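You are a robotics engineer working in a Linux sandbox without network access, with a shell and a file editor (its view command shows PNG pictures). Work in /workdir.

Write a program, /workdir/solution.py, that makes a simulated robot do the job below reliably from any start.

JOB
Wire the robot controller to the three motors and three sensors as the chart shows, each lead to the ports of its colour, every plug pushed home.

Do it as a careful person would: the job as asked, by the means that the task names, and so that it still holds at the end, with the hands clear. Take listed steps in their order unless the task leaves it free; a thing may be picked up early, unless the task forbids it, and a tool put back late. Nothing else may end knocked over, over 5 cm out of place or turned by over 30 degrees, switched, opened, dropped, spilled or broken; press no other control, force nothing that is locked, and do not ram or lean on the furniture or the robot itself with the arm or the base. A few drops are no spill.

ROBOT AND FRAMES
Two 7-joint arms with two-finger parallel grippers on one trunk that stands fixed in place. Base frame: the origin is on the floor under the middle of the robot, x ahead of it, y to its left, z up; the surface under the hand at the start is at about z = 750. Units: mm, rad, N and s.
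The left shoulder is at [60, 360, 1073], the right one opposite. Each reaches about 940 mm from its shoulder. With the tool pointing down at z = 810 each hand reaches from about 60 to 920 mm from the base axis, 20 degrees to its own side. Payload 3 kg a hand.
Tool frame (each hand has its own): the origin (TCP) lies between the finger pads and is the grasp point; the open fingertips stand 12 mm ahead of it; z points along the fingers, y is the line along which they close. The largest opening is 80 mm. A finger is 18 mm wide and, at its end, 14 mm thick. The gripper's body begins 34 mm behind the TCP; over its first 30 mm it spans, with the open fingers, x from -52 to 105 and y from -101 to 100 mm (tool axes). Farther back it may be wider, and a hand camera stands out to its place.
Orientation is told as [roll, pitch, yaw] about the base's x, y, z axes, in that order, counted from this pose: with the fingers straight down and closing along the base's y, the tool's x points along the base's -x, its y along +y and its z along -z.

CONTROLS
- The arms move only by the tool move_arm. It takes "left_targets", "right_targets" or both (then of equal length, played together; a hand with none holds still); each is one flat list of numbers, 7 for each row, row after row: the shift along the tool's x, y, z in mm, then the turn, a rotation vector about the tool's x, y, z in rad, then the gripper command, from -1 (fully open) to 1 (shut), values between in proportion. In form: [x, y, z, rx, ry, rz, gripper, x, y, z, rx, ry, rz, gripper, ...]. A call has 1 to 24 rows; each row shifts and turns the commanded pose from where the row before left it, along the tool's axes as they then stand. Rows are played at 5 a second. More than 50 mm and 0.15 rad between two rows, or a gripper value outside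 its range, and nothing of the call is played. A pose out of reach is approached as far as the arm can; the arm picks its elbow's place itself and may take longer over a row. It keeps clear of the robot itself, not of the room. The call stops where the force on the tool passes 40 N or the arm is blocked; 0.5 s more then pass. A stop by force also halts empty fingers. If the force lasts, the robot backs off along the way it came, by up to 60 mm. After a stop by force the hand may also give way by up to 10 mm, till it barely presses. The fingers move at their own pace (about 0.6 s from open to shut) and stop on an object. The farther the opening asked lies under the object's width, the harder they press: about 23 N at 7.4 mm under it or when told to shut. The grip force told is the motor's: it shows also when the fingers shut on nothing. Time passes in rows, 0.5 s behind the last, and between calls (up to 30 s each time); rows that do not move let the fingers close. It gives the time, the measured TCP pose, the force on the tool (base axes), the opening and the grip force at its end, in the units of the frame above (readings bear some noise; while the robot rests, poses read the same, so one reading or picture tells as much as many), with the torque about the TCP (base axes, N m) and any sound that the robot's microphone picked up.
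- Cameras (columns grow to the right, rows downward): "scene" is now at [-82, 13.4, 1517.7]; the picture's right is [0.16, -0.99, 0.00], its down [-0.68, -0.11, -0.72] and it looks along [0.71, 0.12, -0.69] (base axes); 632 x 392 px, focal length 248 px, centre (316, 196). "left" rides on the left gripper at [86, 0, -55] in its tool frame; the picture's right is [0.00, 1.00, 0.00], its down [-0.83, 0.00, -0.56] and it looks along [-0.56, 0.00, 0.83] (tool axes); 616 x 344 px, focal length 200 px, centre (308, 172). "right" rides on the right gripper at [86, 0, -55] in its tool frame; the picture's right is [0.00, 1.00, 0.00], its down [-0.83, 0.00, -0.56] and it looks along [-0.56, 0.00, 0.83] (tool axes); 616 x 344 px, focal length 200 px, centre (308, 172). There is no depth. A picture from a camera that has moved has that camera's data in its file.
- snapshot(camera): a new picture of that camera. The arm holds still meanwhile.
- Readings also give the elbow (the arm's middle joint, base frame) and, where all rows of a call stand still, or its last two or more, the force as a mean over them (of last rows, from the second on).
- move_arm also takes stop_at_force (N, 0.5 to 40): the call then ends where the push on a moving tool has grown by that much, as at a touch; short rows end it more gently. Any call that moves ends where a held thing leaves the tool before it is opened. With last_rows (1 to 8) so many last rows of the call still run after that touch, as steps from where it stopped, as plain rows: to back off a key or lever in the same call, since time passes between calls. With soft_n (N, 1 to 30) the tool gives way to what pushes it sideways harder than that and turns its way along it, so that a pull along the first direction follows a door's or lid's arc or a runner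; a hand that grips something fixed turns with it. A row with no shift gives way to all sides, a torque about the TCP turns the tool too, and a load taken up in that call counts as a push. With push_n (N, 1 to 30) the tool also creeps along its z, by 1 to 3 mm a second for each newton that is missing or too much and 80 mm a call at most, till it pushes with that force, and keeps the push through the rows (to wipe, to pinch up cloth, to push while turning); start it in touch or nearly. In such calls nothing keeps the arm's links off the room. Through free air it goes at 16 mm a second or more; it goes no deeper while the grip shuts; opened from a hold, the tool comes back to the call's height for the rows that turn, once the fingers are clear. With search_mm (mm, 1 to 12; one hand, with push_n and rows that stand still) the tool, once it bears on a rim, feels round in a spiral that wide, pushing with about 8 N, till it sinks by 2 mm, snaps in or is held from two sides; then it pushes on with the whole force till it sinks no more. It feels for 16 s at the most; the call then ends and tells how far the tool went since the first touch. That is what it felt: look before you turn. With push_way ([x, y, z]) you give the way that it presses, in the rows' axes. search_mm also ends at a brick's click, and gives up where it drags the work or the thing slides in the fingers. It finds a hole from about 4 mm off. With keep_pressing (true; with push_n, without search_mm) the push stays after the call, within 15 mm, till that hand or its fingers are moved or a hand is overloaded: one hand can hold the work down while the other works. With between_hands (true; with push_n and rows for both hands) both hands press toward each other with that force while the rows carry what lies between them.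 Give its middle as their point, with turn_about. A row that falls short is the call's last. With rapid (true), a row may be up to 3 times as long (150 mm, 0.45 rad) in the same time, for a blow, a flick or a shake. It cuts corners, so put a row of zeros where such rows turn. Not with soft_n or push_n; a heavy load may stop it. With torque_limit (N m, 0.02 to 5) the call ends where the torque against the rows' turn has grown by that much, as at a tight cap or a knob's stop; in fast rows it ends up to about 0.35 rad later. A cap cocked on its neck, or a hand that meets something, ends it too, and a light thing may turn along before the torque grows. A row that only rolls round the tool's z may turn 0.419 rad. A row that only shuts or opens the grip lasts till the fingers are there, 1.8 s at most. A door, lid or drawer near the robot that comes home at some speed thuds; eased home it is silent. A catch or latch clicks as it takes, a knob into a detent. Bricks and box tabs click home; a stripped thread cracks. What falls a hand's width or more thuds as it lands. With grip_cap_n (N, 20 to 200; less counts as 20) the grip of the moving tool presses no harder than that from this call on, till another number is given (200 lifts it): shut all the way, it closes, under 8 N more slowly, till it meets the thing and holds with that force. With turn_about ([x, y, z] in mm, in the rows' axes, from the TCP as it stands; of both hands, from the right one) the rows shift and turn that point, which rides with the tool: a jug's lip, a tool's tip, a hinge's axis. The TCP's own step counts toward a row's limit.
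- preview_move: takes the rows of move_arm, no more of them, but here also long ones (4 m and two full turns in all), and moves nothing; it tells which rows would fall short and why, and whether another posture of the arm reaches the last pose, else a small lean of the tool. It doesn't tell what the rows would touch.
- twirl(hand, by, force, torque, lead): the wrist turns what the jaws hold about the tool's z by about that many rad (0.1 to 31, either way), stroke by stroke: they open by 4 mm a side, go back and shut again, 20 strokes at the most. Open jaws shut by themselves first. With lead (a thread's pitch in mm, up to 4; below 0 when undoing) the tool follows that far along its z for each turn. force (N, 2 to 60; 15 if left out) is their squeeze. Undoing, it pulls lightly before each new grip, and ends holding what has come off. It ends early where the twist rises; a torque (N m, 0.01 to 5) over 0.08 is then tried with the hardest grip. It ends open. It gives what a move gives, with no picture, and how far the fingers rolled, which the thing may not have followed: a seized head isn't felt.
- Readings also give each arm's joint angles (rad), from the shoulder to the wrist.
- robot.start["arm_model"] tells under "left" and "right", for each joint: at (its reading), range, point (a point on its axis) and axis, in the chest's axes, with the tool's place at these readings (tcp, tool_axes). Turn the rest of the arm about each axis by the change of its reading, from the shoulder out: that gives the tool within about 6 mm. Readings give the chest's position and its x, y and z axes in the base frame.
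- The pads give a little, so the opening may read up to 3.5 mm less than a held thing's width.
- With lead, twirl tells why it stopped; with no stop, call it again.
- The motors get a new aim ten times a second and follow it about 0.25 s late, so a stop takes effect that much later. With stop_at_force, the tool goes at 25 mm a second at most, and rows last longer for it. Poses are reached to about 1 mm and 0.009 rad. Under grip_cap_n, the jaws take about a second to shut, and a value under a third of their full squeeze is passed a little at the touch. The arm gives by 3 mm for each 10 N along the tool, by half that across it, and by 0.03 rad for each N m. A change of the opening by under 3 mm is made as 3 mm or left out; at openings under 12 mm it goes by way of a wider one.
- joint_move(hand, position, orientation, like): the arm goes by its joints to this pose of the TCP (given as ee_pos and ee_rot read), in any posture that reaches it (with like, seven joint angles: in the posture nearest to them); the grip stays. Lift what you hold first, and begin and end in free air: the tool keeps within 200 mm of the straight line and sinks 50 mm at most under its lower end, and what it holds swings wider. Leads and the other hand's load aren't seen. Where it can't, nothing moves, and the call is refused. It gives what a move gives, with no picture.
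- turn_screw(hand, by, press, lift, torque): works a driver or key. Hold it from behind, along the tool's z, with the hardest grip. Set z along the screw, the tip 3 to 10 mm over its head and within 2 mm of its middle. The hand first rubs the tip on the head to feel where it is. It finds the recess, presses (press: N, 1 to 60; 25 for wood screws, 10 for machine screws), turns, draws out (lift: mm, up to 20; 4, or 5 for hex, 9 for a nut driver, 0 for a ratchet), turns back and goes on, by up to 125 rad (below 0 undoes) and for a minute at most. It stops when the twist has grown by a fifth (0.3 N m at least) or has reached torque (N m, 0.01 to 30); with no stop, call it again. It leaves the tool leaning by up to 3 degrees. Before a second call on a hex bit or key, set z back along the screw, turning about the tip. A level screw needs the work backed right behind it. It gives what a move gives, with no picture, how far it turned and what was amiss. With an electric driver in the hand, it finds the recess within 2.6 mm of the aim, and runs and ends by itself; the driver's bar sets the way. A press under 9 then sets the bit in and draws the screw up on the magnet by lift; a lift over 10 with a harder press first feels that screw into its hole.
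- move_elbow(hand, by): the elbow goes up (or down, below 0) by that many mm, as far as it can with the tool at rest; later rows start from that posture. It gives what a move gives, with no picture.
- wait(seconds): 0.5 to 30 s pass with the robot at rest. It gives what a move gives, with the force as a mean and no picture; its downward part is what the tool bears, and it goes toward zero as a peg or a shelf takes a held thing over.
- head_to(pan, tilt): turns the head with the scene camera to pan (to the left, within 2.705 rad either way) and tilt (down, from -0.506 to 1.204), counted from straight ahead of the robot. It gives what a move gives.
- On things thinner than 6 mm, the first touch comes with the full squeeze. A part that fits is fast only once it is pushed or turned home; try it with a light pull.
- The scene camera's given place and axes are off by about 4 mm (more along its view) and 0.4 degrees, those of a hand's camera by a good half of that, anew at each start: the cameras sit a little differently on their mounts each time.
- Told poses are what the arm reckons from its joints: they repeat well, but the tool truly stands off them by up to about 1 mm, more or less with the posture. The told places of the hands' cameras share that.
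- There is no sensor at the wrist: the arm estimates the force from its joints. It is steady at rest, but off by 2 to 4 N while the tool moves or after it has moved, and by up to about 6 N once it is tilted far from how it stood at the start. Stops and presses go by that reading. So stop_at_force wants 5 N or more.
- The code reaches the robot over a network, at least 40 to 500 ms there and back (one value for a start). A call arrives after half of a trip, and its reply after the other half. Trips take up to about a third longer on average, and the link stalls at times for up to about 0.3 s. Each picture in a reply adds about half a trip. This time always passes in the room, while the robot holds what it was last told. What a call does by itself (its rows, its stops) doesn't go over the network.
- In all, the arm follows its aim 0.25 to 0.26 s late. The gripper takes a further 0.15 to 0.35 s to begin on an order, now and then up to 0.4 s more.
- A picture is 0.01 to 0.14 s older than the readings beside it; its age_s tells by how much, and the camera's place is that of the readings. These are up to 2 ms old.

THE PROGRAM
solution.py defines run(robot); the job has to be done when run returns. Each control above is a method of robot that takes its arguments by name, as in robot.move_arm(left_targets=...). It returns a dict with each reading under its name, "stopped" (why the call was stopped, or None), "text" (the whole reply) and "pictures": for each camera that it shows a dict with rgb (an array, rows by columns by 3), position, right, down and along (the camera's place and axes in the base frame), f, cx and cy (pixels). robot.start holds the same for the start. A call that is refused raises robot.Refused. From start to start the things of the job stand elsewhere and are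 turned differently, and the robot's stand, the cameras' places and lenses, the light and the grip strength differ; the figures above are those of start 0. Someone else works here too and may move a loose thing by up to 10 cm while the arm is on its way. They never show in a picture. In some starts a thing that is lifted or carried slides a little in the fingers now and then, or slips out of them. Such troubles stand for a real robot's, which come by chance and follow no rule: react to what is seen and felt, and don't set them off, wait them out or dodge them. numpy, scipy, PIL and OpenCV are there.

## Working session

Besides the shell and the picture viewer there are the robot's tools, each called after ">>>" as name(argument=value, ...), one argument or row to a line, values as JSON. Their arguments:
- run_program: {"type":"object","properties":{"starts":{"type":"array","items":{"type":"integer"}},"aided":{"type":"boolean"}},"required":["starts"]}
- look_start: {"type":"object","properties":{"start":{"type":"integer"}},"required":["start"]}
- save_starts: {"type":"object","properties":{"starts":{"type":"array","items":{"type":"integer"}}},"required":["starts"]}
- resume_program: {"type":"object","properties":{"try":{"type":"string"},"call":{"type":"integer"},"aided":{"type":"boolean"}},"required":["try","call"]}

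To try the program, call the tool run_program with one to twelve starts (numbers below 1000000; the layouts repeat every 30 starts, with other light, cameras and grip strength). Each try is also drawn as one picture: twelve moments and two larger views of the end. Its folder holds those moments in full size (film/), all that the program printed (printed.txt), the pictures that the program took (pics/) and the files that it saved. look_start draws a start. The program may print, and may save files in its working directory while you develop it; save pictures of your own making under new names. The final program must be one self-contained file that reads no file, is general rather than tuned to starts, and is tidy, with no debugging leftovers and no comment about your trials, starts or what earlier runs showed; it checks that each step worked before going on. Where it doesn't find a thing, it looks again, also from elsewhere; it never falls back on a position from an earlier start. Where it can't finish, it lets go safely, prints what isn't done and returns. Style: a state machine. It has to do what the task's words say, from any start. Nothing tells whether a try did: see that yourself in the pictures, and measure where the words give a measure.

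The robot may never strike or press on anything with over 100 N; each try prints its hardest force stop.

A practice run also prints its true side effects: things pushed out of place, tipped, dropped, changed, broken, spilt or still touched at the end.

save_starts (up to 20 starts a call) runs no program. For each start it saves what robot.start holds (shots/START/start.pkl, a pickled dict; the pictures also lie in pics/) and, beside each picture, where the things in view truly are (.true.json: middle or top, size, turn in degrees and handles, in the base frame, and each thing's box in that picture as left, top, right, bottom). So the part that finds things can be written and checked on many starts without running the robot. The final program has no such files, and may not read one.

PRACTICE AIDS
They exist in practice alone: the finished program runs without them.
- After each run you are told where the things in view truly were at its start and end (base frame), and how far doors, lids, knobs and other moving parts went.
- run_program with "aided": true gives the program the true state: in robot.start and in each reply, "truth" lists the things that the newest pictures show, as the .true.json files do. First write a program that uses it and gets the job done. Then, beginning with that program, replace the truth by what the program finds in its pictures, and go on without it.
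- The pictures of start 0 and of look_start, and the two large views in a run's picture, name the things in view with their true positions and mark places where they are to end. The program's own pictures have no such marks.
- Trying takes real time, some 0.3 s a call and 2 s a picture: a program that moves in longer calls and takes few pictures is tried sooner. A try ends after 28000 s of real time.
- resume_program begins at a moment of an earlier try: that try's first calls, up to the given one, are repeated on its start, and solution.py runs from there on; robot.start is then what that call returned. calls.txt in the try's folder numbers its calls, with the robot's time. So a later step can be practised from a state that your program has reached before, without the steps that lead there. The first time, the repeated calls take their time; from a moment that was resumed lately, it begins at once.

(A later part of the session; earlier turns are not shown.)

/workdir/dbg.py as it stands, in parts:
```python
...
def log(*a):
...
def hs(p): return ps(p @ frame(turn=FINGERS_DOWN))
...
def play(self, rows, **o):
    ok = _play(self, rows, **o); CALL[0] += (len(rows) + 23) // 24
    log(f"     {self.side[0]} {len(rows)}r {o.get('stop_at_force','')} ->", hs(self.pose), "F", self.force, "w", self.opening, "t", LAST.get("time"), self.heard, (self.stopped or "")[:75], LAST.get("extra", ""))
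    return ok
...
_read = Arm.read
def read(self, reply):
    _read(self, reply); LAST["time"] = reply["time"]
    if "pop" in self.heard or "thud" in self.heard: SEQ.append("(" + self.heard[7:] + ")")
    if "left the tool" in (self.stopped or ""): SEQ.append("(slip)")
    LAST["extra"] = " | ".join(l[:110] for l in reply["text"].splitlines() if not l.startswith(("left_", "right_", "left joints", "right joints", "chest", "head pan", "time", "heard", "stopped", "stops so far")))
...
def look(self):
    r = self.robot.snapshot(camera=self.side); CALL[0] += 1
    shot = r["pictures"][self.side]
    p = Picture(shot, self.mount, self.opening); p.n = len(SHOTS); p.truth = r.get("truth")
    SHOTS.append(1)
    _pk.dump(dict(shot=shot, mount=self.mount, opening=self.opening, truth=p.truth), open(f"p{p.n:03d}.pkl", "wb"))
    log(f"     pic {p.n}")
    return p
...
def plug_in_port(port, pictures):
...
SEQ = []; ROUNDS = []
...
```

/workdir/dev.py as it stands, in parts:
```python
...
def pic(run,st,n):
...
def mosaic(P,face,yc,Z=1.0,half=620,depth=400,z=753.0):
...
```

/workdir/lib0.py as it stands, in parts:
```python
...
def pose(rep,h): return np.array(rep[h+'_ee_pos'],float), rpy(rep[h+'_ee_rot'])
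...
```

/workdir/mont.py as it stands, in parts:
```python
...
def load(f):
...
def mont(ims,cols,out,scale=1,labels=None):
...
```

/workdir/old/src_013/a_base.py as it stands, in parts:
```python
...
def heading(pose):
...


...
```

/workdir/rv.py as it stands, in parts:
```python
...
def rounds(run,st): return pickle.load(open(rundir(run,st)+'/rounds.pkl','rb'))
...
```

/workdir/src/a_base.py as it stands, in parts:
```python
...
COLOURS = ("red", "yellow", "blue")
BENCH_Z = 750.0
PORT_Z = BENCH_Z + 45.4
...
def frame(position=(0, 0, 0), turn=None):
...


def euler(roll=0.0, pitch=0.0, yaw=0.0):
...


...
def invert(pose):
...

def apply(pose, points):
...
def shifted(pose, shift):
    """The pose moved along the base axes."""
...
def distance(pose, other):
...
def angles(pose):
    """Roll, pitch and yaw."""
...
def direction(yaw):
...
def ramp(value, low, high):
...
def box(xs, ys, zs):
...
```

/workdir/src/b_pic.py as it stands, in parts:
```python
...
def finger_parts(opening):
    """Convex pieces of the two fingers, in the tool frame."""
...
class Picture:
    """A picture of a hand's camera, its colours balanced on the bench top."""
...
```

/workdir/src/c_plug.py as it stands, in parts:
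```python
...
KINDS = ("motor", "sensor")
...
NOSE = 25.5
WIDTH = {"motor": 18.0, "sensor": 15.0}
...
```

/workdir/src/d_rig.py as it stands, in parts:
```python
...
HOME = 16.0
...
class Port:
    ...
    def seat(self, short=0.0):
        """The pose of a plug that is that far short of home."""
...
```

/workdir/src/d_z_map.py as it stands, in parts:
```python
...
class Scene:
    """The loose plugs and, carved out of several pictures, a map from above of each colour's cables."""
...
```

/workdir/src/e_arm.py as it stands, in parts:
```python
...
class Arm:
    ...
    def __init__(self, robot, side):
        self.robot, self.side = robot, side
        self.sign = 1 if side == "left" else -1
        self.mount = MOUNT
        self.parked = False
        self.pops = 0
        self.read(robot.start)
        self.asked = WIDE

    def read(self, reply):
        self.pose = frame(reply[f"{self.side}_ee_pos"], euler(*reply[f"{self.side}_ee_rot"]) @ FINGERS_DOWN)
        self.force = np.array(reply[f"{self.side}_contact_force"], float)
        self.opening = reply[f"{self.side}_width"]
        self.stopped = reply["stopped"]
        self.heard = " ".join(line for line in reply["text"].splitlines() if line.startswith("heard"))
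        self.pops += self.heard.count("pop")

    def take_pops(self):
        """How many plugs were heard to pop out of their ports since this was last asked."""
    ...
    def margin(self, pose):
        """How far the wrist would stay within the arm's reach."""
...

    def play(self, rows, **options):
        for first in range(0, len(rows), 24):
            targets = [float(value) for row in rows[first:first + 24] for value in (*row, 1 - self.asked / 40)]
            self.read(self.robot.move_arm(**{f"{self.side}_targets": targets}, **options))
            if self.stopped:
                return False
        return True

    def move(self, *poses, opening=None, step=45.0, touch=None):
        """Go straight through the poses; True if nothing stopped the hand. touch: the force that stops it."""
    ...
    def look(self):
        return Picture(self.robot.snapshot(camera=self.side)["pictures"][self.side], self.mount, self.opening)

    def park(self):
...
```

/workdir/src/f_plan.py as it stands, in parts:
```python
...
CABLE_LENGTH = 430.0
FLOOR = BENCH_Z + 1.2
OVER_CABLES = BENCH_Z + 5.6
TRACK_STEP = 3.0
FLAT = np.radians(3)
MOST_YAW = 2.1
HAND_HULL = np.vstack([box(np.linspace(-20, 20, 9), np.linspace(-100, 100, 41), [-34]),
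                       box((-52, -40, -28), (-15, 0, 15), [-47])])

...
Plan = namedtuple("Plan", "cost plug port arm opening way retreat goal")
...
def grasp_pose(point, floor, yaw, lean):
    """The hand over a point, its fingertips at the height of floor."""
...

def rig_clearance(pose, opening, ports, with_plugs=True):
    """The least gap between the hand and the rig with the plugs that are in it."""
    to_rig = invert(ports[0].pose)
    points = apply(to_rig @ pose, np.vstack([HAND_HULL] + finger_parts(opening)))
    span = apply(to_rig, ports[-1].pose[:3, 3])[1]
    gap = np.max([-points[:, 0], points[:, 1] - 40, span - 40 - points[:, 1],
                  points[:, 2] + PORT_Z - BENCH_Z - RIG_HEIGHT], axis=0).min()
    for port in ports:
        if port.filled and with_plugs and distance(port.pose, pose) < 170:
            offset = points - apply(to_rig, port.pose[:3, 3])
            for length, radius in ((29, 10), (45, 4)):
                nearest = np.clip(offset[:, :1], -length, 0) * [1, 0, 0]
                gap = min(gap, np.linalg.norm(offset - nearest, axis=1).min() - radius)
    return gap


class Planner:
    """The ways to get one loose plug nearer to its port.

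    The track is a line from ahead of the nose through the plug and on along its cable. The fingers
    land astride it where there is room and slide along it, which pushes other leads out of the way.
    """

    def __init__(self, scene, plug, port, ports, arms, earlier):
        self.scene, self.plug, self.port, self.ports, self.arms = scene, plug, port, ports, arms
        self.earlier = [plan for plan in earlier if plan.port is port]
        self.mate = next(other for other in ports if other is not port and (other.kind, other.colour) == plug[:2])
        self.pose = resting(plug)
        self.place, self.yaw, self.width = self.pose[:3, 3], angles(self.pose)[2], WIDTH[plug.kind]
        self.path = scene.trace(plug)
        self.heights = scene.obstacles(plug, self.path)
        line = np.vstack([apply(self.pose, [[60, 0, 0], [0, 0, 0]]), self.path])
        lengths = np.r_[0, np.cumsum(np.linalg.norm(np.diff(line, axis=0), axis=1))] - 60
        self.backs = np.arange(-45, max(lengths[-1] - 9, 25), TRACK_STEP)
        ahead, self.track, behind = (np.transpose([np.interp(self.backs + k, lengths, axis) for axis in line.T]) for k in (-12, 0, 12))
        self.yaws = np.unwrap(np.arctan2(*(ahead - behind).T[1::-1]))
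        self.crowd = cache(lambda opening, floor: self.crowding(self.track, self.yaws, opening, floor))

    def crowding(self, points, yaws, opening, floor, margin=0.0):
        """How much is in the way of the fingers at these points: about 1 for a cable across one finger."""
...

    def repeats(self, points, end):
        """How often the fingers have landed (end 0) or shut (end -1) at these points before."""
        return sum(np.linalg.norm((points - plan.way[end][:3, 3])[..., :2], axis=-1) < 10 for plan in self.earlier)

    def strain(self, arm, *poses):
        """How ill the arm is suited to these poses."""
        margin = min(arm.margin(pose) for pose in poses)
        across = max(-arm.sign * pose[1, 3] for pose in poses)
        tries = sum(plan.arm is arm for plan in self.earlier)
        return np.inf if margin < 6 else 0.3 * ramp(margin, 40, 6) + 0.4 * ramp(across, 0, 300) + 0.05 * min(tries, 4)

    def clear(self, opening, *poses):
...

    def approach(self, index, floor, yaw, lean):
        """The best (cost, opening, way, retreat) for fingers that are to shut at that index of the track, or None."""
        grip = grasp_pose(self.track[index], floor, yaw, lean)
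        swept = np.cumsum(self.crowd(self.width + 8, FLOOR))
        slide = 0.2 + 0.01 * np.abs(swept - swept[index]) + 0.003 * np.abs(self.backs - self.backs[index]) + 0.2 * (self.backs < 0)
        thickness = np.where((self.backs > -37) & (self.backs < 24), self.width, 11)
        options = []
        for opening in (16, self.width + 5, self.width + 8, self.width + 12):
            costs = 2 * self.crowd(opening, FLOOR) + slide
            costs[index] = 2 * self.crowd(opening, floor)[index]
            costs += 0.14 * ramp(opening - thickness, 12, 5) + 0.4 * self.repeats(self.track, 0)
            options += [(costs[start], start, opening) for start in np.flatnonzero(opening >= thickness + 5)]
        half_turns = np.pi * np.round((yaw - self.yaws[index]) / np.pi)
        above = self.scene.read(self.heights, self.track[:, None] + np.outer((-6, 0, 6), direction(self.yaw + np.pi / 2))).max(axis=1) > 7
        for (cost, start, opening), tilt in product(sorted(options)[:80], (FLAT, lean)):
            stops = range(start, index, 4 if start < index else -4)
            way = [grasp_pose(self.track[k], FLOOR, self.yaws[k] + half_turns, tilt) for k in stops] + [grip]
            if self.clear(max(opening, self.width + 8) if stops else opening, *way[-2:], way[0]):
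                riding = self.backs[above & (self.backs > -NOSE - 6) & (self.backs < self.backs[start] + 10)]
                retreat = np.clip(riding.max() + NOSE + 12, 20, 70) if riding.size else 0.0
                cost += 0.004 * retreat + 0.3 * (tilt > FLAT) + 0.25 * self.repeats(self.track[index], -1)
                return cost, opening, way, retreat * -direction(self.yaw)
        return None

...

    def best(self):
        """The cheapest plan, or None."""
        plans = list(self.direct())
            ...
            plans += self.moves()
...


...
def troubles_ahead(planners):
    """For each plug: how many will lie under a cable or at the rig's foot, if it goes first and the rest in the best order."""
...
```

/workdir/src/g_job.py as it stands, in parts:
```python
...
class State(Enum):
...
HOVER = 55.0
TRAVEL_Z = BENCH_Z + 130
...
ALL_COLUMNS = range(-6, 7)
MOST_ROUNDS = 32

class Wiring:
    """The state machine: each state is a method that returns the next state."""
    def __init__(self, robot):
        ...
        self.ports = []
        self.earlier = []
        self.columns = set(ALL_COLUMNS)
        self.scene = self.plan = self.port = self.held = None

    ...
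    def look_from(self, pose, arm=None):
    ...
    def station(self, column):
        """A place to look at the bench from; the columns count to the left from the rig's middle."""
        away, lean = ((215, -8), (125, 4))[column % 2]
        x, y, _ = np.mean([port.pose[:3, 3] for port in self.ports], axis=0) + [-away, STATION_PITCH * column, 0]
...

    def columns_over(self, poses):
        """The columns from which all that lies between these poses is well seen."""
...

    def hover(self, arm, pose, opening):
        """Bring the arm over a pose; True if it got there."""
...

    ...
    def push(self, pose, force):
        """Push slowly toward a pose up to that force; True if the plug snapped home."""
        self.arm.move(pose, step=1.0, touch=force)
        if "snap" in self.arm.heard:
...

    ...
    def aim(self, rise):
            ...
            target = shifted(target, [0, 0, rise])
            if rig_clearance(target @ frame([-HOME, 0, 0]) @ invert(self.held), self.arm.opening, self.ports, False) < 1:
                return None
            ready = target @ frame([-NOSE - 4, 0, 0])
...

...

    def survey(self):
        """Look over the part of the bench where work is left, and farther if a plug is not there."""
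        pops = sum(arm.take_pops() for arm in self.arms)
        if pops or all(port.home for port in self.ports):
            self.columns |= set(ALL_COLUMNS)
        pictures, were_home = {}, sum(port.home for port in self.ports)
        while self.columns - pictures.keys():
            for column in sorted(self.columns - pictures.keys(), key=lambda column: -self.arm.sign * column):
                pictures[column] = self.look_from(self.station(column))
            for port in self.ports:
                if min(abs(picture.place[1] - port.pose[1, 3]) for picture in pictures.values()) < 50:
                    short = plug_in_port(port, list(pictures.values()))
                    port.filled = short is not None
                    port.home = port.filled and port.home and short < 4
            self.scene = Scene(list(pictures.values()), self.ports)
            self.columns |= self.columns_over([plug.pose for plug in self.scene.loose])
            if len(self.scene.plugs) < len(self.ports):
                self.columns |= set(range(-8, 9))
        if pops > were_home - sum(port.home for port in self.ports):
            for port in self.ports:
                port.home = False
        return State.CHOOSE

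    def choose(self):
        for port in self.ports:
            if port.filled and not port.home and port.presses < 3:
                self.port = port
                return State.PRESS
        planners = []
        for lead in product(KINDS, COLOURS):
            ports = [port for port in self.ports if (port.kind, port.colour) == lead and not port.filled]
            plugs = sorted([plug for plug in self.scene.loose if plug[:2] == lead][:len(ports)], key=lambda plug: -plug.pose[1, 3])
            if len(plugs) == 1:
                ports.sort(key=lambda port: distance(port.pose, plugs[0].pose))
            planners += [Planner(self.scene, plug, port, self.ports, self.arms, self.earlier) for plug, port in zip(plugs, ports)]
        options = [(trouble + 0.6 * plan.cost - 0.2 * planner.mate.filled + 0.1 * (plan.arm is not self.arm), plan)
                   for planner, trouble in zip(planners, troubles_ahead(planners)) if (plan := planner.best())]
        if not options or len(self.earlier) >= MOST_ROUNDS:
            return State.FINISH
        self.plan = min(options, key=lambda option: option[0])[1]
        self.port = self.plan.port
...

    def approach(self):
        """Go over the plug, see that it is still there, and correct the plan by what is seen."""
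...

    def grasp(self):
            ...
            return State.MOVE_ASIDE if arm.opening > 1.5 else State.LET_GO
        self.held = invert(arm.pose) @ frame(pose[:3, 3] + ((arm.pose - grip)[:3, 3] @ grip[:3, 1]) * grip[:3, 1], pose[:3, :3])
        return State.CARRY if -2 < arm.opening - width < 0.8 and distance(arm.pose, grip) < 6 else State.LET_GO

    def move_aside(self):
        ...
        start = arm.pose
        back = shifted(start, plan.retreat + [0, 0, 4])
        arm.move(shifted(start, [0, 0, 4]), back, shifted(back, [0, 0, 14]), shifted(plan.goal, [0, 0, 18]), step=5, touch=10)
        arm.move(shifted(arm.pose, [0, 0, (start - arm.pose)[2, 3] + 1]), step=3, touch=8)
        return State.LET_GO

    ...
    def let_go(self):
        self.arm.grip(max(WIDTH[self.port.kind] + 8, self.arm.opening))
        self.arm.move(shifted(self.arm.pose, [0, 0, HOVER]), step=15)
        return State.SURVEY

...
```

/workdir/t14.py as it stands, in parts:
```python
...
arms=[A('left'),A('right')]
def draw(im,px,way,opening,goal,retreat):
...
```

```bash
cd /workdir && cp -r src old/src_018 && python - <<'E'
import re
def sub(f,a,b):
    s=open(f).read(); assert s.count(a)==1,(f,a,s.count(a)); open(f,'w').write(s.replace(a,b))
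f='src/e_arm.py'
sub(f,'''        self.pops = 0
        self.read(robot.start)
''','''        self.heard = ""
        self.pops = 0
        self.read(robot.start)
''')
sub(f,'''        self.stopped = reply["stopped"]
        self.heard = " ".join(line for line in reply["text"].splitlines() if line.startswith("heard"))
        self.pops += self.heard.count("pop")
''','''        self.joints = np.array(reply[f"{self.side}_joint angles"], float)
        self.stopped = reply["stopped"]
        self.listen(reply)

    def listen(self, reply):
        sounds = " ".join(line for line in reply["text"].splitlines() if line.startswith("heard"))
        self.heard += sounds
        self.pops += sounds.count("pop")
''')
sub(f,'''    def play(self, rows, **options):
''','''    def play(self, rows, **options):
        self.heard = ""
''')
sub(f,'''        return Picture(self.robot.snapshot(camera=self.side)["pictures"][self.side], self.mount, self.opening)
''','''        reply = self.robot.snapshot(camera=self.side)
        self.listen(reply)
        return Picture(reply["pictures"][self.side], self.mount, self.opening)
''')

f='src/f_plan.py'
sub(f,'''def rig_clearance(''','''def heading(hand):
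    """The yaw of what the hand would hold."""
    return np.arctan2(-hand[0, 1], hand[1, 1])


def gripped(pose, hand):
    """Where a plug at this pose lies once the jaws have shut on it: midway between them and square to them."""
    ahead, offset = direction(heading(hand)), (pose - hand)[:3, 3]
    return frame(hand[:3, 3] + (offset @ ahead) * ahead + [0, 0, offset[2]], euler(0, angles(pose)[1], heading(hand)))


def rig_clearance(''')
sub(f,'''    to_rig = invert(ports[0].pose)
    points = apply(to_rig @ pose, np.vstack([HAND_HULL] + finger_parts(opening)))
    span = apply(to_rig, ports[-1].pose[:3, 3])[1]
    gap = np.max([-points[:, 0], points[:, 1] - 40, span - 40 - points[:, 1],
''','''    to_rig = invert(min(ports, key=lambda port: distance(port.pose, pose)).pose)
    points = apply(to_rig @ pose, np.vstack([HAND_HULL] + finger_parts(opening)))
    left, right = (apply(to_rig, port.pose[:3, 3])[1] for port in (ports[0], ports[-1]))
    gap = np.max([-points[:, 0], points[:, 1] - left - 40, right - 40 - points[:, 1],
''')
s=open(f).read()
a=s.index('    def repeats(self'); b=s.index('    def strain(')
s=s[:a]+'''    def dragging(self, point, shifts):
        """How far the fingers would drag other leads, on each of these shifts from a point."""
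        lengths = np.linalg.norm(shifts, axis=1)
        along = shifts / lengths[:, None]
        ahead, aside, _ = box(np.arange(15, 170, 2.0), np.linspace(-18, 18, 7), [0]).T[..., None]
        spots = point + ahead[..., None] * along + aside[..., None] * np.cross([0, 0, 1], along)
        met = self.scene.read(np.sign(self.heights), spots) * np.maximum(lengths + 18 - ahead, 0)
        return met.sum(axis=0) / 28

    def repeats(self, points, end, moving):
        """How often the fingers have landed (end 0) or shut (end -1) at these points before, for a move or not."""
        return sum(np.linalg.norm((points - plan.way[end][:3, 3])[..., :2], axis=-1) < 15
                   for plan in self.earlier if (plan.goal is not None) == moving)

'''+s[b:]
a=s.index('    def approach(self'); b=s.index('    def best(')
s=s[:a]+'''    def approach(self, index, floor, yaw, lean, moving):
        """The best (cost, opening, way, retreat) for fingers that are to shut at that index of the track, or None."""
        grip = grasp_pose(self.track[index], floor, yaw, lean)
        swept, length = np.cumsum(self.crowd(self.width + 8, FLOOR)), np.abs(self.backs - self.backs[index])
        slide = 0.2 + 0.01 * np.abs(swept - swept[index]) + 0.003 * length + 0.02 * np.maximum(length - 60, 0) + 0.2 * (self.backs < 0)
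        thickness = np.where((self.backs > -37) & (self.backs < 28), self.width, 11.0)
        skew = abs(np.sin(yaw - self.yaws[index]))
        thickness[index] += 20 * skew
        options = []
        for opening in (16, self.width + 5, self.width + 8, self.width + 12, self.width + 18):
            costs = 2 * self.crowd(opening, FLOOR) + slide
            costs[index] = 2 * self.crowd(opening, floor)[index]
            costs += 0.14 * ramp(opening - thickness, 12, 5) + 0.01 * max(opening - self.width - 12, 0) + 0.3 * self.repeats(self.track, 0, moving)
            options += [(costs[start], start, opening) for start in np.flatnonzero(opening >= thickness + 5)]
        half_turns = np.pi * np.round((yaw - self.yaws[index]) / np.pi)
        above = self.scene.read(self.heights, self.track[:, None] + np.outer((-6, 0, 6), direction(self.yaw + np.pi / 2))).max(axis=1) > 7
        for (cost, start, opening), tilt in product(sorted(options)[:80], (FLAT, lean)):
            stops = range(start, index, 4 if start < index else -4)
            way = [grasp_pose(self.track[k], FLOOR, self.yaws[k] + half_turns, tilt) for k in stops] + [grip]
            if self.clear(max(opening, self.width + 8) if stops else opening, *way[-2:], way[0]):
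                riding = self.backs[above & (self.backs > -NOSE - 6) & (self.backs < self.backs[start] + 10)]
                retreat = np.clip(riding.max() + NOSE + 12, 20, 70) if riding.size and not moving else 0.0
                cost += 0.004 * retreat + 0.3 * (tilt > FLAT) + skew + 0.6 * self.repeats(self.track[index], -1, moving)
                return cost, opening, way, retreat * -direction(self.yaw)
        return None

    def direct(self):
        """Plans that take the plug by its body to the port."""
        if abs(self.yaw) > MOST_YAW or self.plug.kind == "motor" and abs(np.sin(angles(self.plug.pose)[0])) > 0.65:
            return
        for index, high in product(np.flatnonzero((self.backs >= 3) & (self.backs <= 9)), range(1 + (self.plug.kind == "motor"))):
            floor = max(self.track[index, 2] - 6.3, OVER_CABLES if high else FLOOR)
            options = []
            for skew in (0.0, 0.15, 0.3, 0.45):
                yaw = self.yaw - np.sign(self.yaw) * min(skew, abs(self.yaw))
                for lean in np.radians([13, 18, 22, 25]):
                    grip = grasp_pose(self.track[index], floor, yaw, lean)
                    pushed = self.port.seat() @ invert(gripped(self.pose, grip)) @ grip
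                    if self.clear(self.width + 5 + 20 * skew, grip) and rig_clearance(pushed, self.width, self.ports, False) > 3:
                        options += [(self.strain(arm, grip, shifted(pushed, [6, 0, 0])) + abs(lean - 0.31), yaw, lean, arm) for arm in self.arms]
                if any(option[0] < np.inf for option in options):
                    break
            cost, yaw, lean, arm = min(options, key=lambda option: option[0], default=(np.inf, None, None, None))
            found = cost < np.inf and self.approach(index, floor, yaw, lean, False)
            if found:
                yield Plan(cost + found[0] + 0.02 * (self.backs[index] - 3) + 0.3 * high, self.plug, self.port, arm, *found[1:], None)

    def places(self, yaw):
        """Shifts of the plug over the bench, and how badly it would lie after each, with that heading."""
        shifts = np.vstack([far * direction(np.linspace(0, 2 * np.pi, 24, endpoint=False)) for far in range(30, 151, 15)])
        costs = sum(self.crowding(self.place + shifts, yaw, self.width + 12, FLOOR, margin) / 3 for margin in (0, 6, 14))
        out = -apply(invert(self.port.pose), self.place + shifts)[:, 0]
        costs += 3 * ramp(out, 130, 40) + 3 * ramp(out, 220, 300) + 0.002 * np.linalg.norm(shifts, axis=1)
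        grip = grasp_pose(self.place, FLOOR, yaw, 0.38)
        pushed = grasp_pose(self.port.seat(-3)[:3, 3], PORT_Z - 6.3, 0.0, 0.38)
        able = [arm for arm in self.arms if arm.margin(pushed) > 6] or self.arms
        costs += [ramp(max(arm.margin(shifted(grip, shift)) for arm in able), 30, -90) * 4 for shift in shifts]
        return shifts, costs

    def moves(self):
        """Plans that take the plug, or its cable as near to it as may be, and lay it down in a better place."""
        turn = np.clip(np.clip(self.yaw, -0.9, 0.9) - self.yaw, -1.2, 1.2)
        shifts, costs = self.places(self.yaw + turn)
        for index in np.flatnonzero((self.backs == 6) | (self.backs >= 24) & (self.backs % 12 == 0)):
            point, slack = self.track[index], max(self.backs[index] - 24, 0)
            chord = (self.place - point) / np.linalg.norm(self.place - point)
            sway = np.linalg.norm(shifts + np.maximum(-shifts @ chord, 0)[:, None] * chord, axis=1)
            total = costs + sway * slack / 6000 + 0.006 * slack + 0.025 * self.dragging(point, shifts)
            if self.mate.filled:
                span = np.linalg.norm(point + shifts - self.mate.seat()[:3, 3], axis=1) + slack
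                total += 5 * ramp(span, CABLE_LENGTH - 90, CABLE_LENGTH - 20)
            motion = frame(point + shifts[total.argmin()], euler(yaw=turn * (slack < 30))) @ frame(-point)
            floor = max(point[2] - 6.3, FLOOR) if slack < 30 else BENCH_Z + 0.3
            options = []
            for lean, skew in product((FLAT, 0.3), (0, -0.4, 0.4)):
                yaw = (self.yaws[index] + np.pi / 2) % np.pi - np.pi / 2 + skew
                grip = grasp_pose(point, floor, yaw, lean)
                if self.clear(self.width + 5, grip, motion @ grip):
                    options += [(self.strain(arm, grip, motion @ grip) + abs(skew) / 2 + lean * slack / 30, yaw, lean, arm) for arm in self.arms]
            cost, yaw, lean, arm = min(options, key=lambda option: option[0], default=(np.inf, None, None, None))
            found = cost < np.inf and self.approach(index, floor, yaw, lean, True)
            if found:
                yield Plan(1.5 + total.min() + cost + found[0], self.plug, self.port, arm, *found[1:], motion @ found[2][-1])

'''+s[b:]
open(f,'w').write(s)
sub(f,'''        line = np.vstack([apply(self.pose, [[60, 0, 0], [0, 0, 0]]), self.path])
''','''        line = np.vstack([apply(self.pose, [[60, 0, 0], [0, 0, 0]]), self.path])
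        line = np.vstack([line, line[-1] + 90 * (line[-1] - line[-2]) / np.linalg.norm(line[-1] - line[-2])])
''')
sub(f,"np.arange(-45, max(lengths[-1] - 9, 25), TRACK_STEP)","np.arange(-45, max(lengths[-2] - 9, 75), TRACK_STEP)")

f='src/g_job.py'
sub(f,"MOST_ROUNDS = 32","MOST_ROUNDS = 45\nMOST_SEARCHES = 3")
sub(f,"        self.earlier = []\n","        self.earlier = []\n        self.searches = 0\n")
sub(f,"((215, -8), (125, 4))[column % 2]","((215, -8), (125, 4), (260, 8), (160, -14), (110, 12))[column % 2 + self.searches]")
sub(f,"self.arm.move(pose, step=1.0, touch=force)","self.arm.move(pose, step=max(1.0, distance(self.arm.pose, pose) / 23.9), touch=force)")
sub(f,'''            if rig_clearance(target @ frame([-HOME, 0, 0]) @ invert(self.held), self.arm.opening, self.ports, False) < 1:
''','''            if rig_clearance(self.port.seat() @ invert(self.held), self.arm.opening, self.ports, False) < 0:
''')
s=open(f).read()
a=s.index('    def survey(self)'); b=s.index('    def approach(self)')
s=s[:a]+'''    def survey(self):
        """Look over the part of the bench where work is left, and farther if a plug is not there."""
        if self.searches or all(port.home for port in self.ports):
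            self.columns |= set(ALL_COLUMNS)
        pictures, pops, were_home = {}, 0, sum(port.home for port in self.ports)
        while self.columns - pictures.keys():
            column = min(self.columns - pictures.keys(), key=lambda column: -self.arm.sign * column)
            pictures[column] = self.look_from(self.station(column))
            heard = sum(arm.take_pops() for arm in self.arms)
            if heard:
                pictures, pops = {}, pops + heard
                self.columns |= set(ALL_COLUMNS)
            elif self.columns <= pictures.keys():
                self.take_stock(list(pictures.values()))
        if pops > were_home - sum(port.home for port in self.ports):
            for port in self.ports:
                port.home = False
        return State.CHOOSE

    def choose(self):
        """Pick the next plug. A lead that has to be moved first is seen to at once, before others come to lie on it."""
        for port in self.ports:
            if port.filled and not port.home and port.presses < 3:
                self.port = port
                return State.PRESS
        if all(port.filled for port in self.ports) or len(self.earlier) >= MOST_ROUNDS:
            return State.FINISH
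        planners = self.planners()
        troubles, plans = troubles_ahead(planners), [planner.best() for planner in planners]
        at_hand = {plan.plug[:2] for plan in plans if plan and plan.goal is None}
        options = [((trouble if plan.plug[:2] in at_hand else min(troubles) - 2)
                    + 0.6 * plan.cost - 0.2 * planner.mate.filled + 0.1 * (plan.arm is not self.arm), plan)
                   for planner, trouble, plan in zip(planners, troubles, plans) if plan]
        if not options:
            self.searches += 1
            return State.SURVEY if self.searches <= MOST_SEARCHES else State.FINISH
        self.plan = min(options, key=lambda option: option[0])[1]
        self.port, self.searches = self.plan.port, 0
        self.earlier.append(self.plan)
        self.columns = self.columns_over([plug.pose for plug in self.scene.loose] + [port.pose for port in self.ports if not port.home])
        return State.APPROACH

'''+s[b:]
open(f,'w').write(s)
sub(f,'''    def hover(self, arm''','''    def take_stock(self, pictures):
        """Read from the pictures which ports hold plugs and where the other plugs lie."""
        for port in self.ports:
            if min(abs(picture.place[1] - port.pose[1, 3]) for picture in pictures) < 50:
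                short = plug_in_port(port, pictures)
                port.filled = short is not None
                port.home = port.filled and port.home and short < 4
        self.scene = Scene(pictures, self.ports)
        self.columns |= self.columns_over([plug.pose for plug in self.scene.loose])
        if len(self.scene.plugs) < len(self.ports):
            self.columns |= set(range(-8, 9))

    def planners(self):
        """One for each loose plug, paired with a free port of its kind and colour so that the lead's ends don't cross."""
        planners = []
        for lead in product(KINDS, COLOURS):
            ports = [port for port in self.ports if (port.kind, port.colour) == lead and not port.filled]
            plugs = sorted([plug for plug in self.scene.loose if plug[:2] == lead][:len(ports)], key=lambda plug: -plug.pose[1, 3])
            if len(plugs) == 1:
                ports.sort(key=lambda port: distance(port.pose, plugs[0].pose))
            planners += [Planner(self.scene, plug, port, self.ports, self.arms, self.earlier) for plug, port in zip(plugs, ports)]
        return planners

    def hover(self, arm''')
sub(f,'''        self.held = invert(arm.pose) @ frame(pose[:3, 3] + ((arm.pose - grip)[:3, 3] @ grip[:3, 1]) * grip[:3, 1], pose[:3, :3])
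''','''        self.held = invert(arm.pose) @ gripped(pose, arm.pose)
''')
sub(f,'''        back = shifted(start, plan.retreat + [0, 0, 4])
        arm.move(shifted(start, [0, 0, 4]), back, shifted(back, [0, 0, 14]), shifted(plan.goal, [0, 0, 18]), step=5, touch=10)
''','''        if not arm.move(shifted(start, [0, 0, 10]), shifted(plan.goal, [0, 0, 10]), step=4, touch=7):
            arm.move(shifted(arm.pose, (start - arm.pose)[:3, 3] * [0.15, 0.15, 0]), step=4)
''')
sub(f,'''        self.arm.grip(max(WIDTH[self.port.kind] + 8, self.arm.opening))
        self.arm.move(shifted(self.arm.pose, [0, 0, HOVER]), step=15)
''','''        """Open and rise, giving way toward the rig so that no wired lead stays taut round the fingers."""
        arm = self.arm
        arm.grip(max(WIDTH[self.port.kind] + 8, arm.opening))
        for touch in (6, 6, 9, 14):
            low = arm.above(BENCH_Z + 32)
            slack = shifted(low, [np.clip(rig_clearance(low, arm.opening, self.ports) - 6, 0, 30), 0, 12])
            if arm.move(low, slack, shifted(slack, [0, 0, max(TRAVEL_Z - slack[2, 3], 0)]), step=5, touch=touch):
                break
''')

f='dbg.py'
sub(f,'''hs(self.pose), "F", self.force, "w", self.opening, "t", LAST.get("time"), self.heard,''','''hs(self.pose), "F", self.force, "w", self.opening, "t", LAST.get("time"), "q", self.joints[[0, 1, 2, 4, 6]], self.heard,''')
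sub(f,'''    _read(self, reply); LAST["time"] = reply["time"]
    if "pop" in self.heard or "thud" in self.heard: SEQ.append("(" + self.heard[7:] + ")")
''','''    h = self.heard; _read(self, reply); LAST["time"] = reply["time"]; h = self.heard[len(h):]
    if "pop" in h or "thud" in h: SEQ.append("(" + h[7:] + ")")
    if "out of reach" in reply["text"] and SEQ[-1:] != ["(reach)"]: SEQ.append("(reach)")
''')
sub(f,"l[:110]","l[:260]")
sub(f,'''CALL[0] += 1
    shot''','''CALL[0] += 1; self.listen(r)
    if "heard" in r["text"]: log("     snapshot", r["text"][:200].replace("\\n", " ")); SEQ.append("(snapshot sound)")
    shot''')
E
python - <<'E'
import pickle
s=pickle.load(open('/workdir/shots/0/start.pkl','rb')); print(list(s.keys()))
E
cat t14.py
```

```text
['stopped', 'text', 'time', 'left_ee_pos', 'left_ee_rot', 'left_contact_force', 'left_ft_torque', 'left_width', 'left_finger_force', 'left_joint angles', 'left_elbow', 'right_ee_pos', 'right_ee_rot', 'right_contact_force', 'right_ft_torque', 'right_width', 'right_finger_force', 'right_joint angles', 'right_elbow', 'chest position', 'chest axes', 'head pan, tilt', 'pictures', 'arm_model']
# offline planner test on old runs: RUN:START:round  or  s:START (initial survey)
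import sys,time
from dev import *
import sq
class A(Arm):
    def __init__(s,side): s.side=side; s.sign=1 if side=='left' else -1
arms=[A('left'),A('right')]
def draw(im,px,way,opening,goal,retreat):
    for T,op,col in ((way[0],opening,(255,255,255)),(way[-1],18,(255,160,0)))+(((goal,18,(255,0,255)),) if goal is not None else ()):
        F=frame(T[:3,3],euler(yaw=np.arctan2(-T[0,1],T[1,1])))
        for s in(-1,1): cv2.polylines(im,[px(apply(F,[[-8,s*op/2,0],[10,s*op/2,0],[10,s*(op/2+14),0],[-8,s*(op/2+14),0]]))],True,col,1)
    if np.linalg.norm(retreat): cv2.line(im,tuple(px(way[-1][:3,3]).tolist()),tuple(px(way[-1][:3,3]+retreat).tolist()),(0,0,0),1)
if __name__=='__main__':
  ims=[];lab=[]
  for spec in sq.a:
    if spec[0]=='s':
        st=int(spec[2:]); run=survey_run(st); S,ports=surveys(run,st); nums=S[0][1][1:-1]; yc=np.mean([p.pose[1,3] for p in ports])
    else:
        run,st,k=spec.split(':'); r=sq.rounds(run,st)[int(k)]; _,ports=surveys(run,st); nums=r['pics']; yc=r['pos'][1]
    P=[pic(run,st,n) for n in nums]
    for p in ports: p.filled=min(abs(q.place[1]-p.pose[1,3]) for q in P)<50 and plug_in_port(p,P) is not None
    t=time.time(); M=Scene(P,ports); t1=time.time()
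    planners=[]
    for lead in product(KINDS,COLOURS):
        po=[port for port in ports if (port.kind, port.colour) == lead and not port.filled]
        pl=sorted([plug for plug in M.loose if plug[:2] == lead][:len(po)], key=lambda plug: -plug.pose[1, 3])
        if len(pl)==1: po.sort(key=lambda port: distance(port.pose, pl[0].pose))
        planners+=[Planner(M,a,b,ports,arms,[]) for a,b in zip(pl,po)]
    T=troubles_ahead(planners); t2=time.time(); B=[p.best() for p in planners]
    print(spec,f'{t1-t:.1f} {t2-t1:.1f} {time.time()-t2:.1f}',' '.join(f"{p.port.colour[0]}{p.port.kind[0]}{'DC'[p.port.on_controller]}:{tr:.1f}/"+(f"{b.cost:.1f}{'~'*(len(b.way)>1)}{'M'*(b.goal is not None)}" if b else '-') for p,tr,b in zip(planners,T,B)))
    face=ports[0].pose[0,3]
    im,px=mosaic(P,face,yc,sq.Z,half=460 if spec[0]=='s' else 230,depth=300)
    for b in B:
        if b and (b.cost>0.35 or spec[0]!='s'): draw(im,px,b.way,b.opening,b.goal,b.retreat)
    ims.append(im);lab.append(spec)
  mont(ims,sq.cols,'v/a.png',1,lab)
```

```bash
cd /workdir && cat > t16.py <<'E'
# offline planner on recorded rounds: RUN:START:k,k ... [-c -z -h -d]
import sys,time
from dev import *
from t14 import draw, arms
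from rv import a,O,rounds
ims=[];lab=[]
for spec in a:
    run,st,ks=spec.split(':'); R=rounds(run,st)
    for k in map(int,ks.split(',')):
        r=R[k]; W=Wiring.__new__(Wiring); W.arms=arms; W.arm=arms[0]; W.earlier=[]; W.searches=0
        W.ports=[Port(*p,filled=f,home=f) for p,f in zip(r['ports'],r['filled'])]
        P=[pic(run,st,n) for n in r['pics']]; W.scene=Scene(P,W.ports); t=time.time()
        pl=W.planners(); T=troubles_ahead(pl); B=[p.best() for p in pl]; t=time.time()-t
        W.choose(); b=W.plan
        nm=lambda p:f"{p.colour[0]}{p.kind[0]}{'DC'[p.on_controller]}"
        print(st,k,f'{t:.1f}s',nm(b.port),'|',' '.join(f"{nm(p.port)}:{tr:.1f}/"+(f"{b.cost:.1f}{'~'*(len(b.way)>1)}{'M'*(b.goal is not None)}" if b else '-') for p,tr,b in zip(pl,T,B)))
        face=W.ports[0].pose[0,3]; y=r['way'][-1][1,3] if r['way'] else b.way[-1][1,3]
        Q=[min(P,key=lambda p:abs(p.place[1]-y)+0.8*(p.place[0]-face))] if O['-h']<=400 else P
        im,px=mosaic(Q,face,y,O['-z'],half=O['-h'],depth=O['-d'])
        for b in B:
            if b and b.cost>0.15: draw(im,px,b.way,b.opening,b.goal,b.retreat)
        ims.append(im); lab.append(f"{st}:{k} {nm(W.plan.port)} {W.plan.cost:.1f}")
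mont(ims,int(O['-c']),'v/a.png',1,lab)
E
python t16.py 18:2:13,15 18:12:13,34 18:13:15,18,25 18:17:30,38 18:24:12,17,41 18:28:18 18:22:12 18:5:18,15 18:4:9,13 18:0:12 18:25:13 -c 5 -z 0.85 -h 220 -d 290
```

```text
2 13 0.3s ymC | ymC:0.0/3.8~M
2 15 0.8s ymC | ymC:0.0/4.0
12 13 0.4s ymC | ymC:1.5/5.7~M
12 34 0.7s ymC | ymC:0.3/2.8M
13 15 0.6s ysC | ysC:0.0/5.5~M
13 18 0.4s bsC | bsC:0.0/7.1~
13 25 0.3s bsC | bsC:0.0/4.3~M
17 30 2.0s ymD | ymD:2.0/2.0 ymC:2.0/4.0M bsD:2.0/6.4~M
17 38 1.1s ymC | ymD:1.6/1.1~ ymC:0.5/0.4 bsD:0.5/6.7~M
24 12 0.5s ymD | ymD:2.5/3.1M ysC:2.5/0.6 bsC:3.5/1.4~
24 17 0.2s ymD | ymD:1.5/3.1M
24 41 0.2s ymD | ymD:0.1/5.5M
28 18 0.1s rsD | rsD:0.7/1.2
22 12 0.5s ysC | ysC:1.5/6.2~M
5 18 0.2s ysC | ysC:0.0/3.5
5 15 0.5s rmD | rmD:0.0/0.6 ysC:0.0/2.5
4 9 0.8s ysC | ymC:0.0/3.8~M ysC:0.0/0.3 bsC:0.8/1.2~
4 13 0.5s ymC | ymC:0.0/3.9~M
0 12 0.4s rsD | rsD:1.4/2.6M ysC:3.2/0.3~
25 13 0.3s bsC | bsC:1.5/2.1M
```

View /workdir/v/a.png

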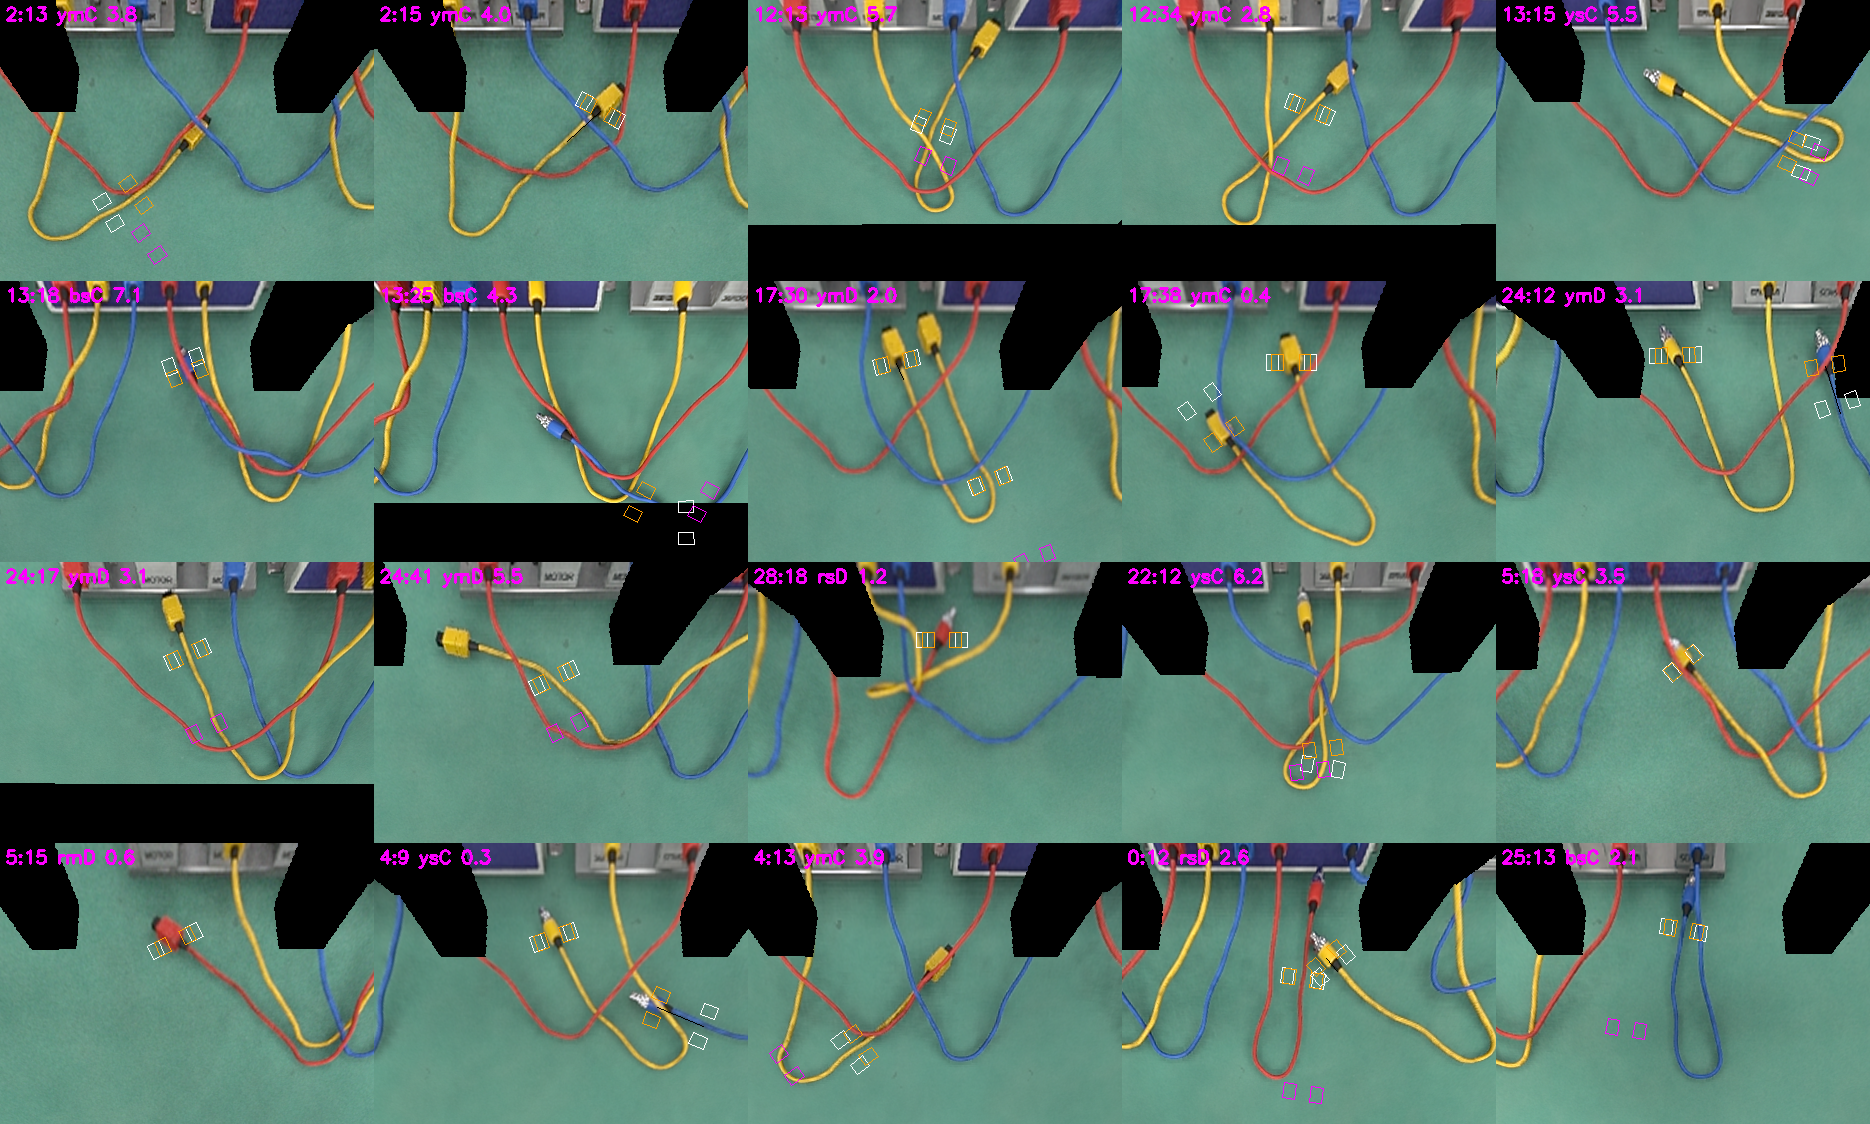

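```bash
cd /workdir && python - <<'E'
def sub(f,a,b):
    s=open(f).read(); assert s.count(a)==1,(f,a,s.count(a)); open(f,'w').write(s.replace(a,b))
f='src/f_plan.py'
sub(f,"MOST_YAW = 2.1\n","MOST_YAW = 2.1\nSIDESTEPS = (0, 14, -14, 22, -22, 30, -30, 40, -40)\n")
sub(f,'''    land astride it where there is room and slide along it, which pushes other leads out of the way.
''','''    land astride it where there is room, or beside it and step over it, and then slide along it.
    Both push other leads out of the way.
''')
s=open(f).read()
a=s.index('        self.crowd = cache('); b=s.index('    def dragging(')
s=s[:a]+'''        self.tops = self.track[:, 2] + np.interp(self.backs, (24, 27, 42, 72), (9.5, 5, 4, 1))
        self.landings = cache(self.landings)

    def crowding(self, points, yaws, opening, floor, ceiling=np.inf, margin=0.0):
        """How much is in the fingers' way at these points, between two heights: about 1 for a cable across one finger."""
        side = opening / 2 + 15 + margin
        ahead, aside, _ = box(np.arange(-9 - margin, 12.1 + margin, 1.5), np.linspace(-side, side, int(side / 0.75)), [0]).T[..., None]
        spots = points[:, None] + ahead * direction(yaws)[..., None, :] + aside * direction(yaws + np.pi / 2)[..., None, :]
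        share = self.scene.read(np.sign(self.heights), spots).T
        height = BENCH_Z + self.scene.read(self.heights, spots).T / np.maximum(share, 1e-3)
        share = share * ramp(height - floor, -1.5, 1.5) * ramp(ceiling - height, -3, 3)
        return np.where(np.abs(aside[:, 0]) < opening / 2, 2.0, 1.0) @ share / 45

    def landings(self, opening, floor):
        """For each sidestep and each point of the track: how hard it is to get the fingers astride it there."""
        beneath = self.crowding(self.track, self.yaws, opening, floor, self.tops + 3)
        return np.array([self.crowding(self.track + side * direction(self.yaws + np.pi / 2), self.yaws, opening, self.tops)
                         + beneath + 0.1 + 0.003 * abs(side) if side else self.crowding(self.track, self.yaws, opening, floor)
                         for side in SIDESTEPS])

'''+s[b:]
a=s.index('    def approach(self'); b=s.index('    def direct(')
s=s[:a]+'''    def approach(self, index, floor, yaw, lean, moving):
        """The best (cost, opening, way, retreat) for fingers that are to shut at that index of the track, or None."""
        grip = grasp_pose(self.track[index], floor, yaw, lean)
        swept, length = np.cumsum(self.landings(self.width + 8, FLOOR)[0]), np.abs(self.backs - self.backs[index])
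        slide = 0.2 + 0.01 * np.abs(swept - swept[index]) + 0.003 * length + 0.02 * np.maximum(length - 60, 0) + 0.2 * (self.backs < 0)
        thickness = np.where((self.backs > -37) & (self.backs < 28), self.width, 11.0)
        skew = abs(np.sin(yaw - self.yaws[index]))
        thickness[index] += 20 * skew
        openings = (16, self.width + 5, self.width + 8, self.width + 12, self.width + 18)
        costs = np.array([np.where(length > 0, 2.5 * self.landings(opening, FLOOR) + slide, 2.5 * self.landings(opening, floor))
                          + np.interp(opening - thickness, (4.9, 5, 12, 30), (99, 0.14, 0, 0.1)) for opening in openings])
        costs += 0.3 * self.repeats(self.track, 0, moving)
        half_turns = np.pi * np.round((yaw - self.yaws[index]) / np.pi)
        above = self.scene.read(self.heights, self.track[:, None] + np.outer((-6, 0, 6), direction(self.yaw + np.pi / 2))).max(axis=1) > 7
        for choice, tilt in product(np.argsort(costs, axis=None)[:200], (FLAT, lean)):
            wide, step, start = np.unravel_index(choice, costs.shape)
            stops = range(start, index, 4 if start < index else -4)
            way = [grasp_pose(self.track[k], FLOOR, self.yaws[k] + half_turns, tilt) for k in stops] + [grip]
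            if step:
                over = shifted(way[0], [0, 0, self.tops[start] - (FLOOR if stops else floor)])
                way = [shifted(over, SIDESTEPS[step] * direction(self.yaws[start] + np.pi / 2)), over] + way
            if self.clear(max(openings[wide], self.width + 8) if way[1:] else openings[wide], *way[-2:], way[0]):
                riding = self.backs[above & (self.backs > -NOSE - 6) & (self.backs < (0 if step else self.backs[start] + 10))]
                retreat = np.clip(riding.max() + NOSE + 12, 20, 70) if riding.size and not moving else 0.0
                cost = costs.flat[choice] + 0.004 * retreat + 0.3 * (tilt > FLAT) + skew + 0.6 * self.repeats(self.track[index], -1, moving)
                return cost, openings[wide], way, retreat * -direction(self.yaw)
        return None

'''+s[b:]
open(f,'w').write(s)
sub(f,"self.width + 12, FLOOR, margin) / 3","self.width + 12, FLOOR, margin=margin) / 4")
sub(f,"Plan(1.5 + total.min() + cost","Plan(1.5 + 0.7 * total.min() + cost")
E
python t16.py 18:2:13,15 18:12:13,34 18:13:15,18,25 18:17:30,38 18:24:12,17,41 18:28:18 18:22:12,8 18:5:18 18:4:9,13 18:0:12 18:24:49 -c 5 -z 0.85 -h 220 -d 290
```

```text
2 13 1.8s ymC | ymC:0.0/2.1~
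2 15 1.1s ymC | ymC:0.0/1.2~
12 13 0.6s ymC | ymC:1.5/4.6~M
12 34 1.6s ymC | ymC:0.3/2.6M
13 15 1.3s ysC | ysC:0.0/4.3~M
13 18 1.5s bsC | bsC:0.0/1.7~
13 25 1.4s bsC | bsC:0.0/3.0~
17 30 3.7s bsD | ymD:2.0/1.0~ ymC:2.0/3.3M bsD:2.0/2.9~M
17 38 2.3s bsD | ymD:1.6/0.7~ ymC:0.5/0.4 bsD:0.5/3.0~M
24 12 2.2s ymD | ymD:2.5/2.6M ysC:2.5/0.5 bsC:3.5/1.4~
24 17 0.6s ymD | ymD:1.5/2.6M
24 41 0.5s ymD | ymD:0.1/4.5M
28 18 0.6s rsD | rsD:0.7/1.2
22 12 0.6s ysC | ysC:1.5/4.9~M
22 8 1.1s rsC | rsC:0.4/0.3 ysC:2.0/3.6M ysD:1.1/0.0 bsC:0.5/0.7~
5 18 1.5s ysC | ysC:0.0/2.4~
4 9 2.3s ysC | ymC:0.0/1.3~ ysC:0.0/0.2 bsC:0.8/1.2~
4 13 0.6s ymC | ymC:0.0/1.3~
0 12 1.6s rsD | rsD:1.4/2.3M ysC:3.2/0.3~
24 49 2.3s rmC | rmC:0.0/1.5~
```

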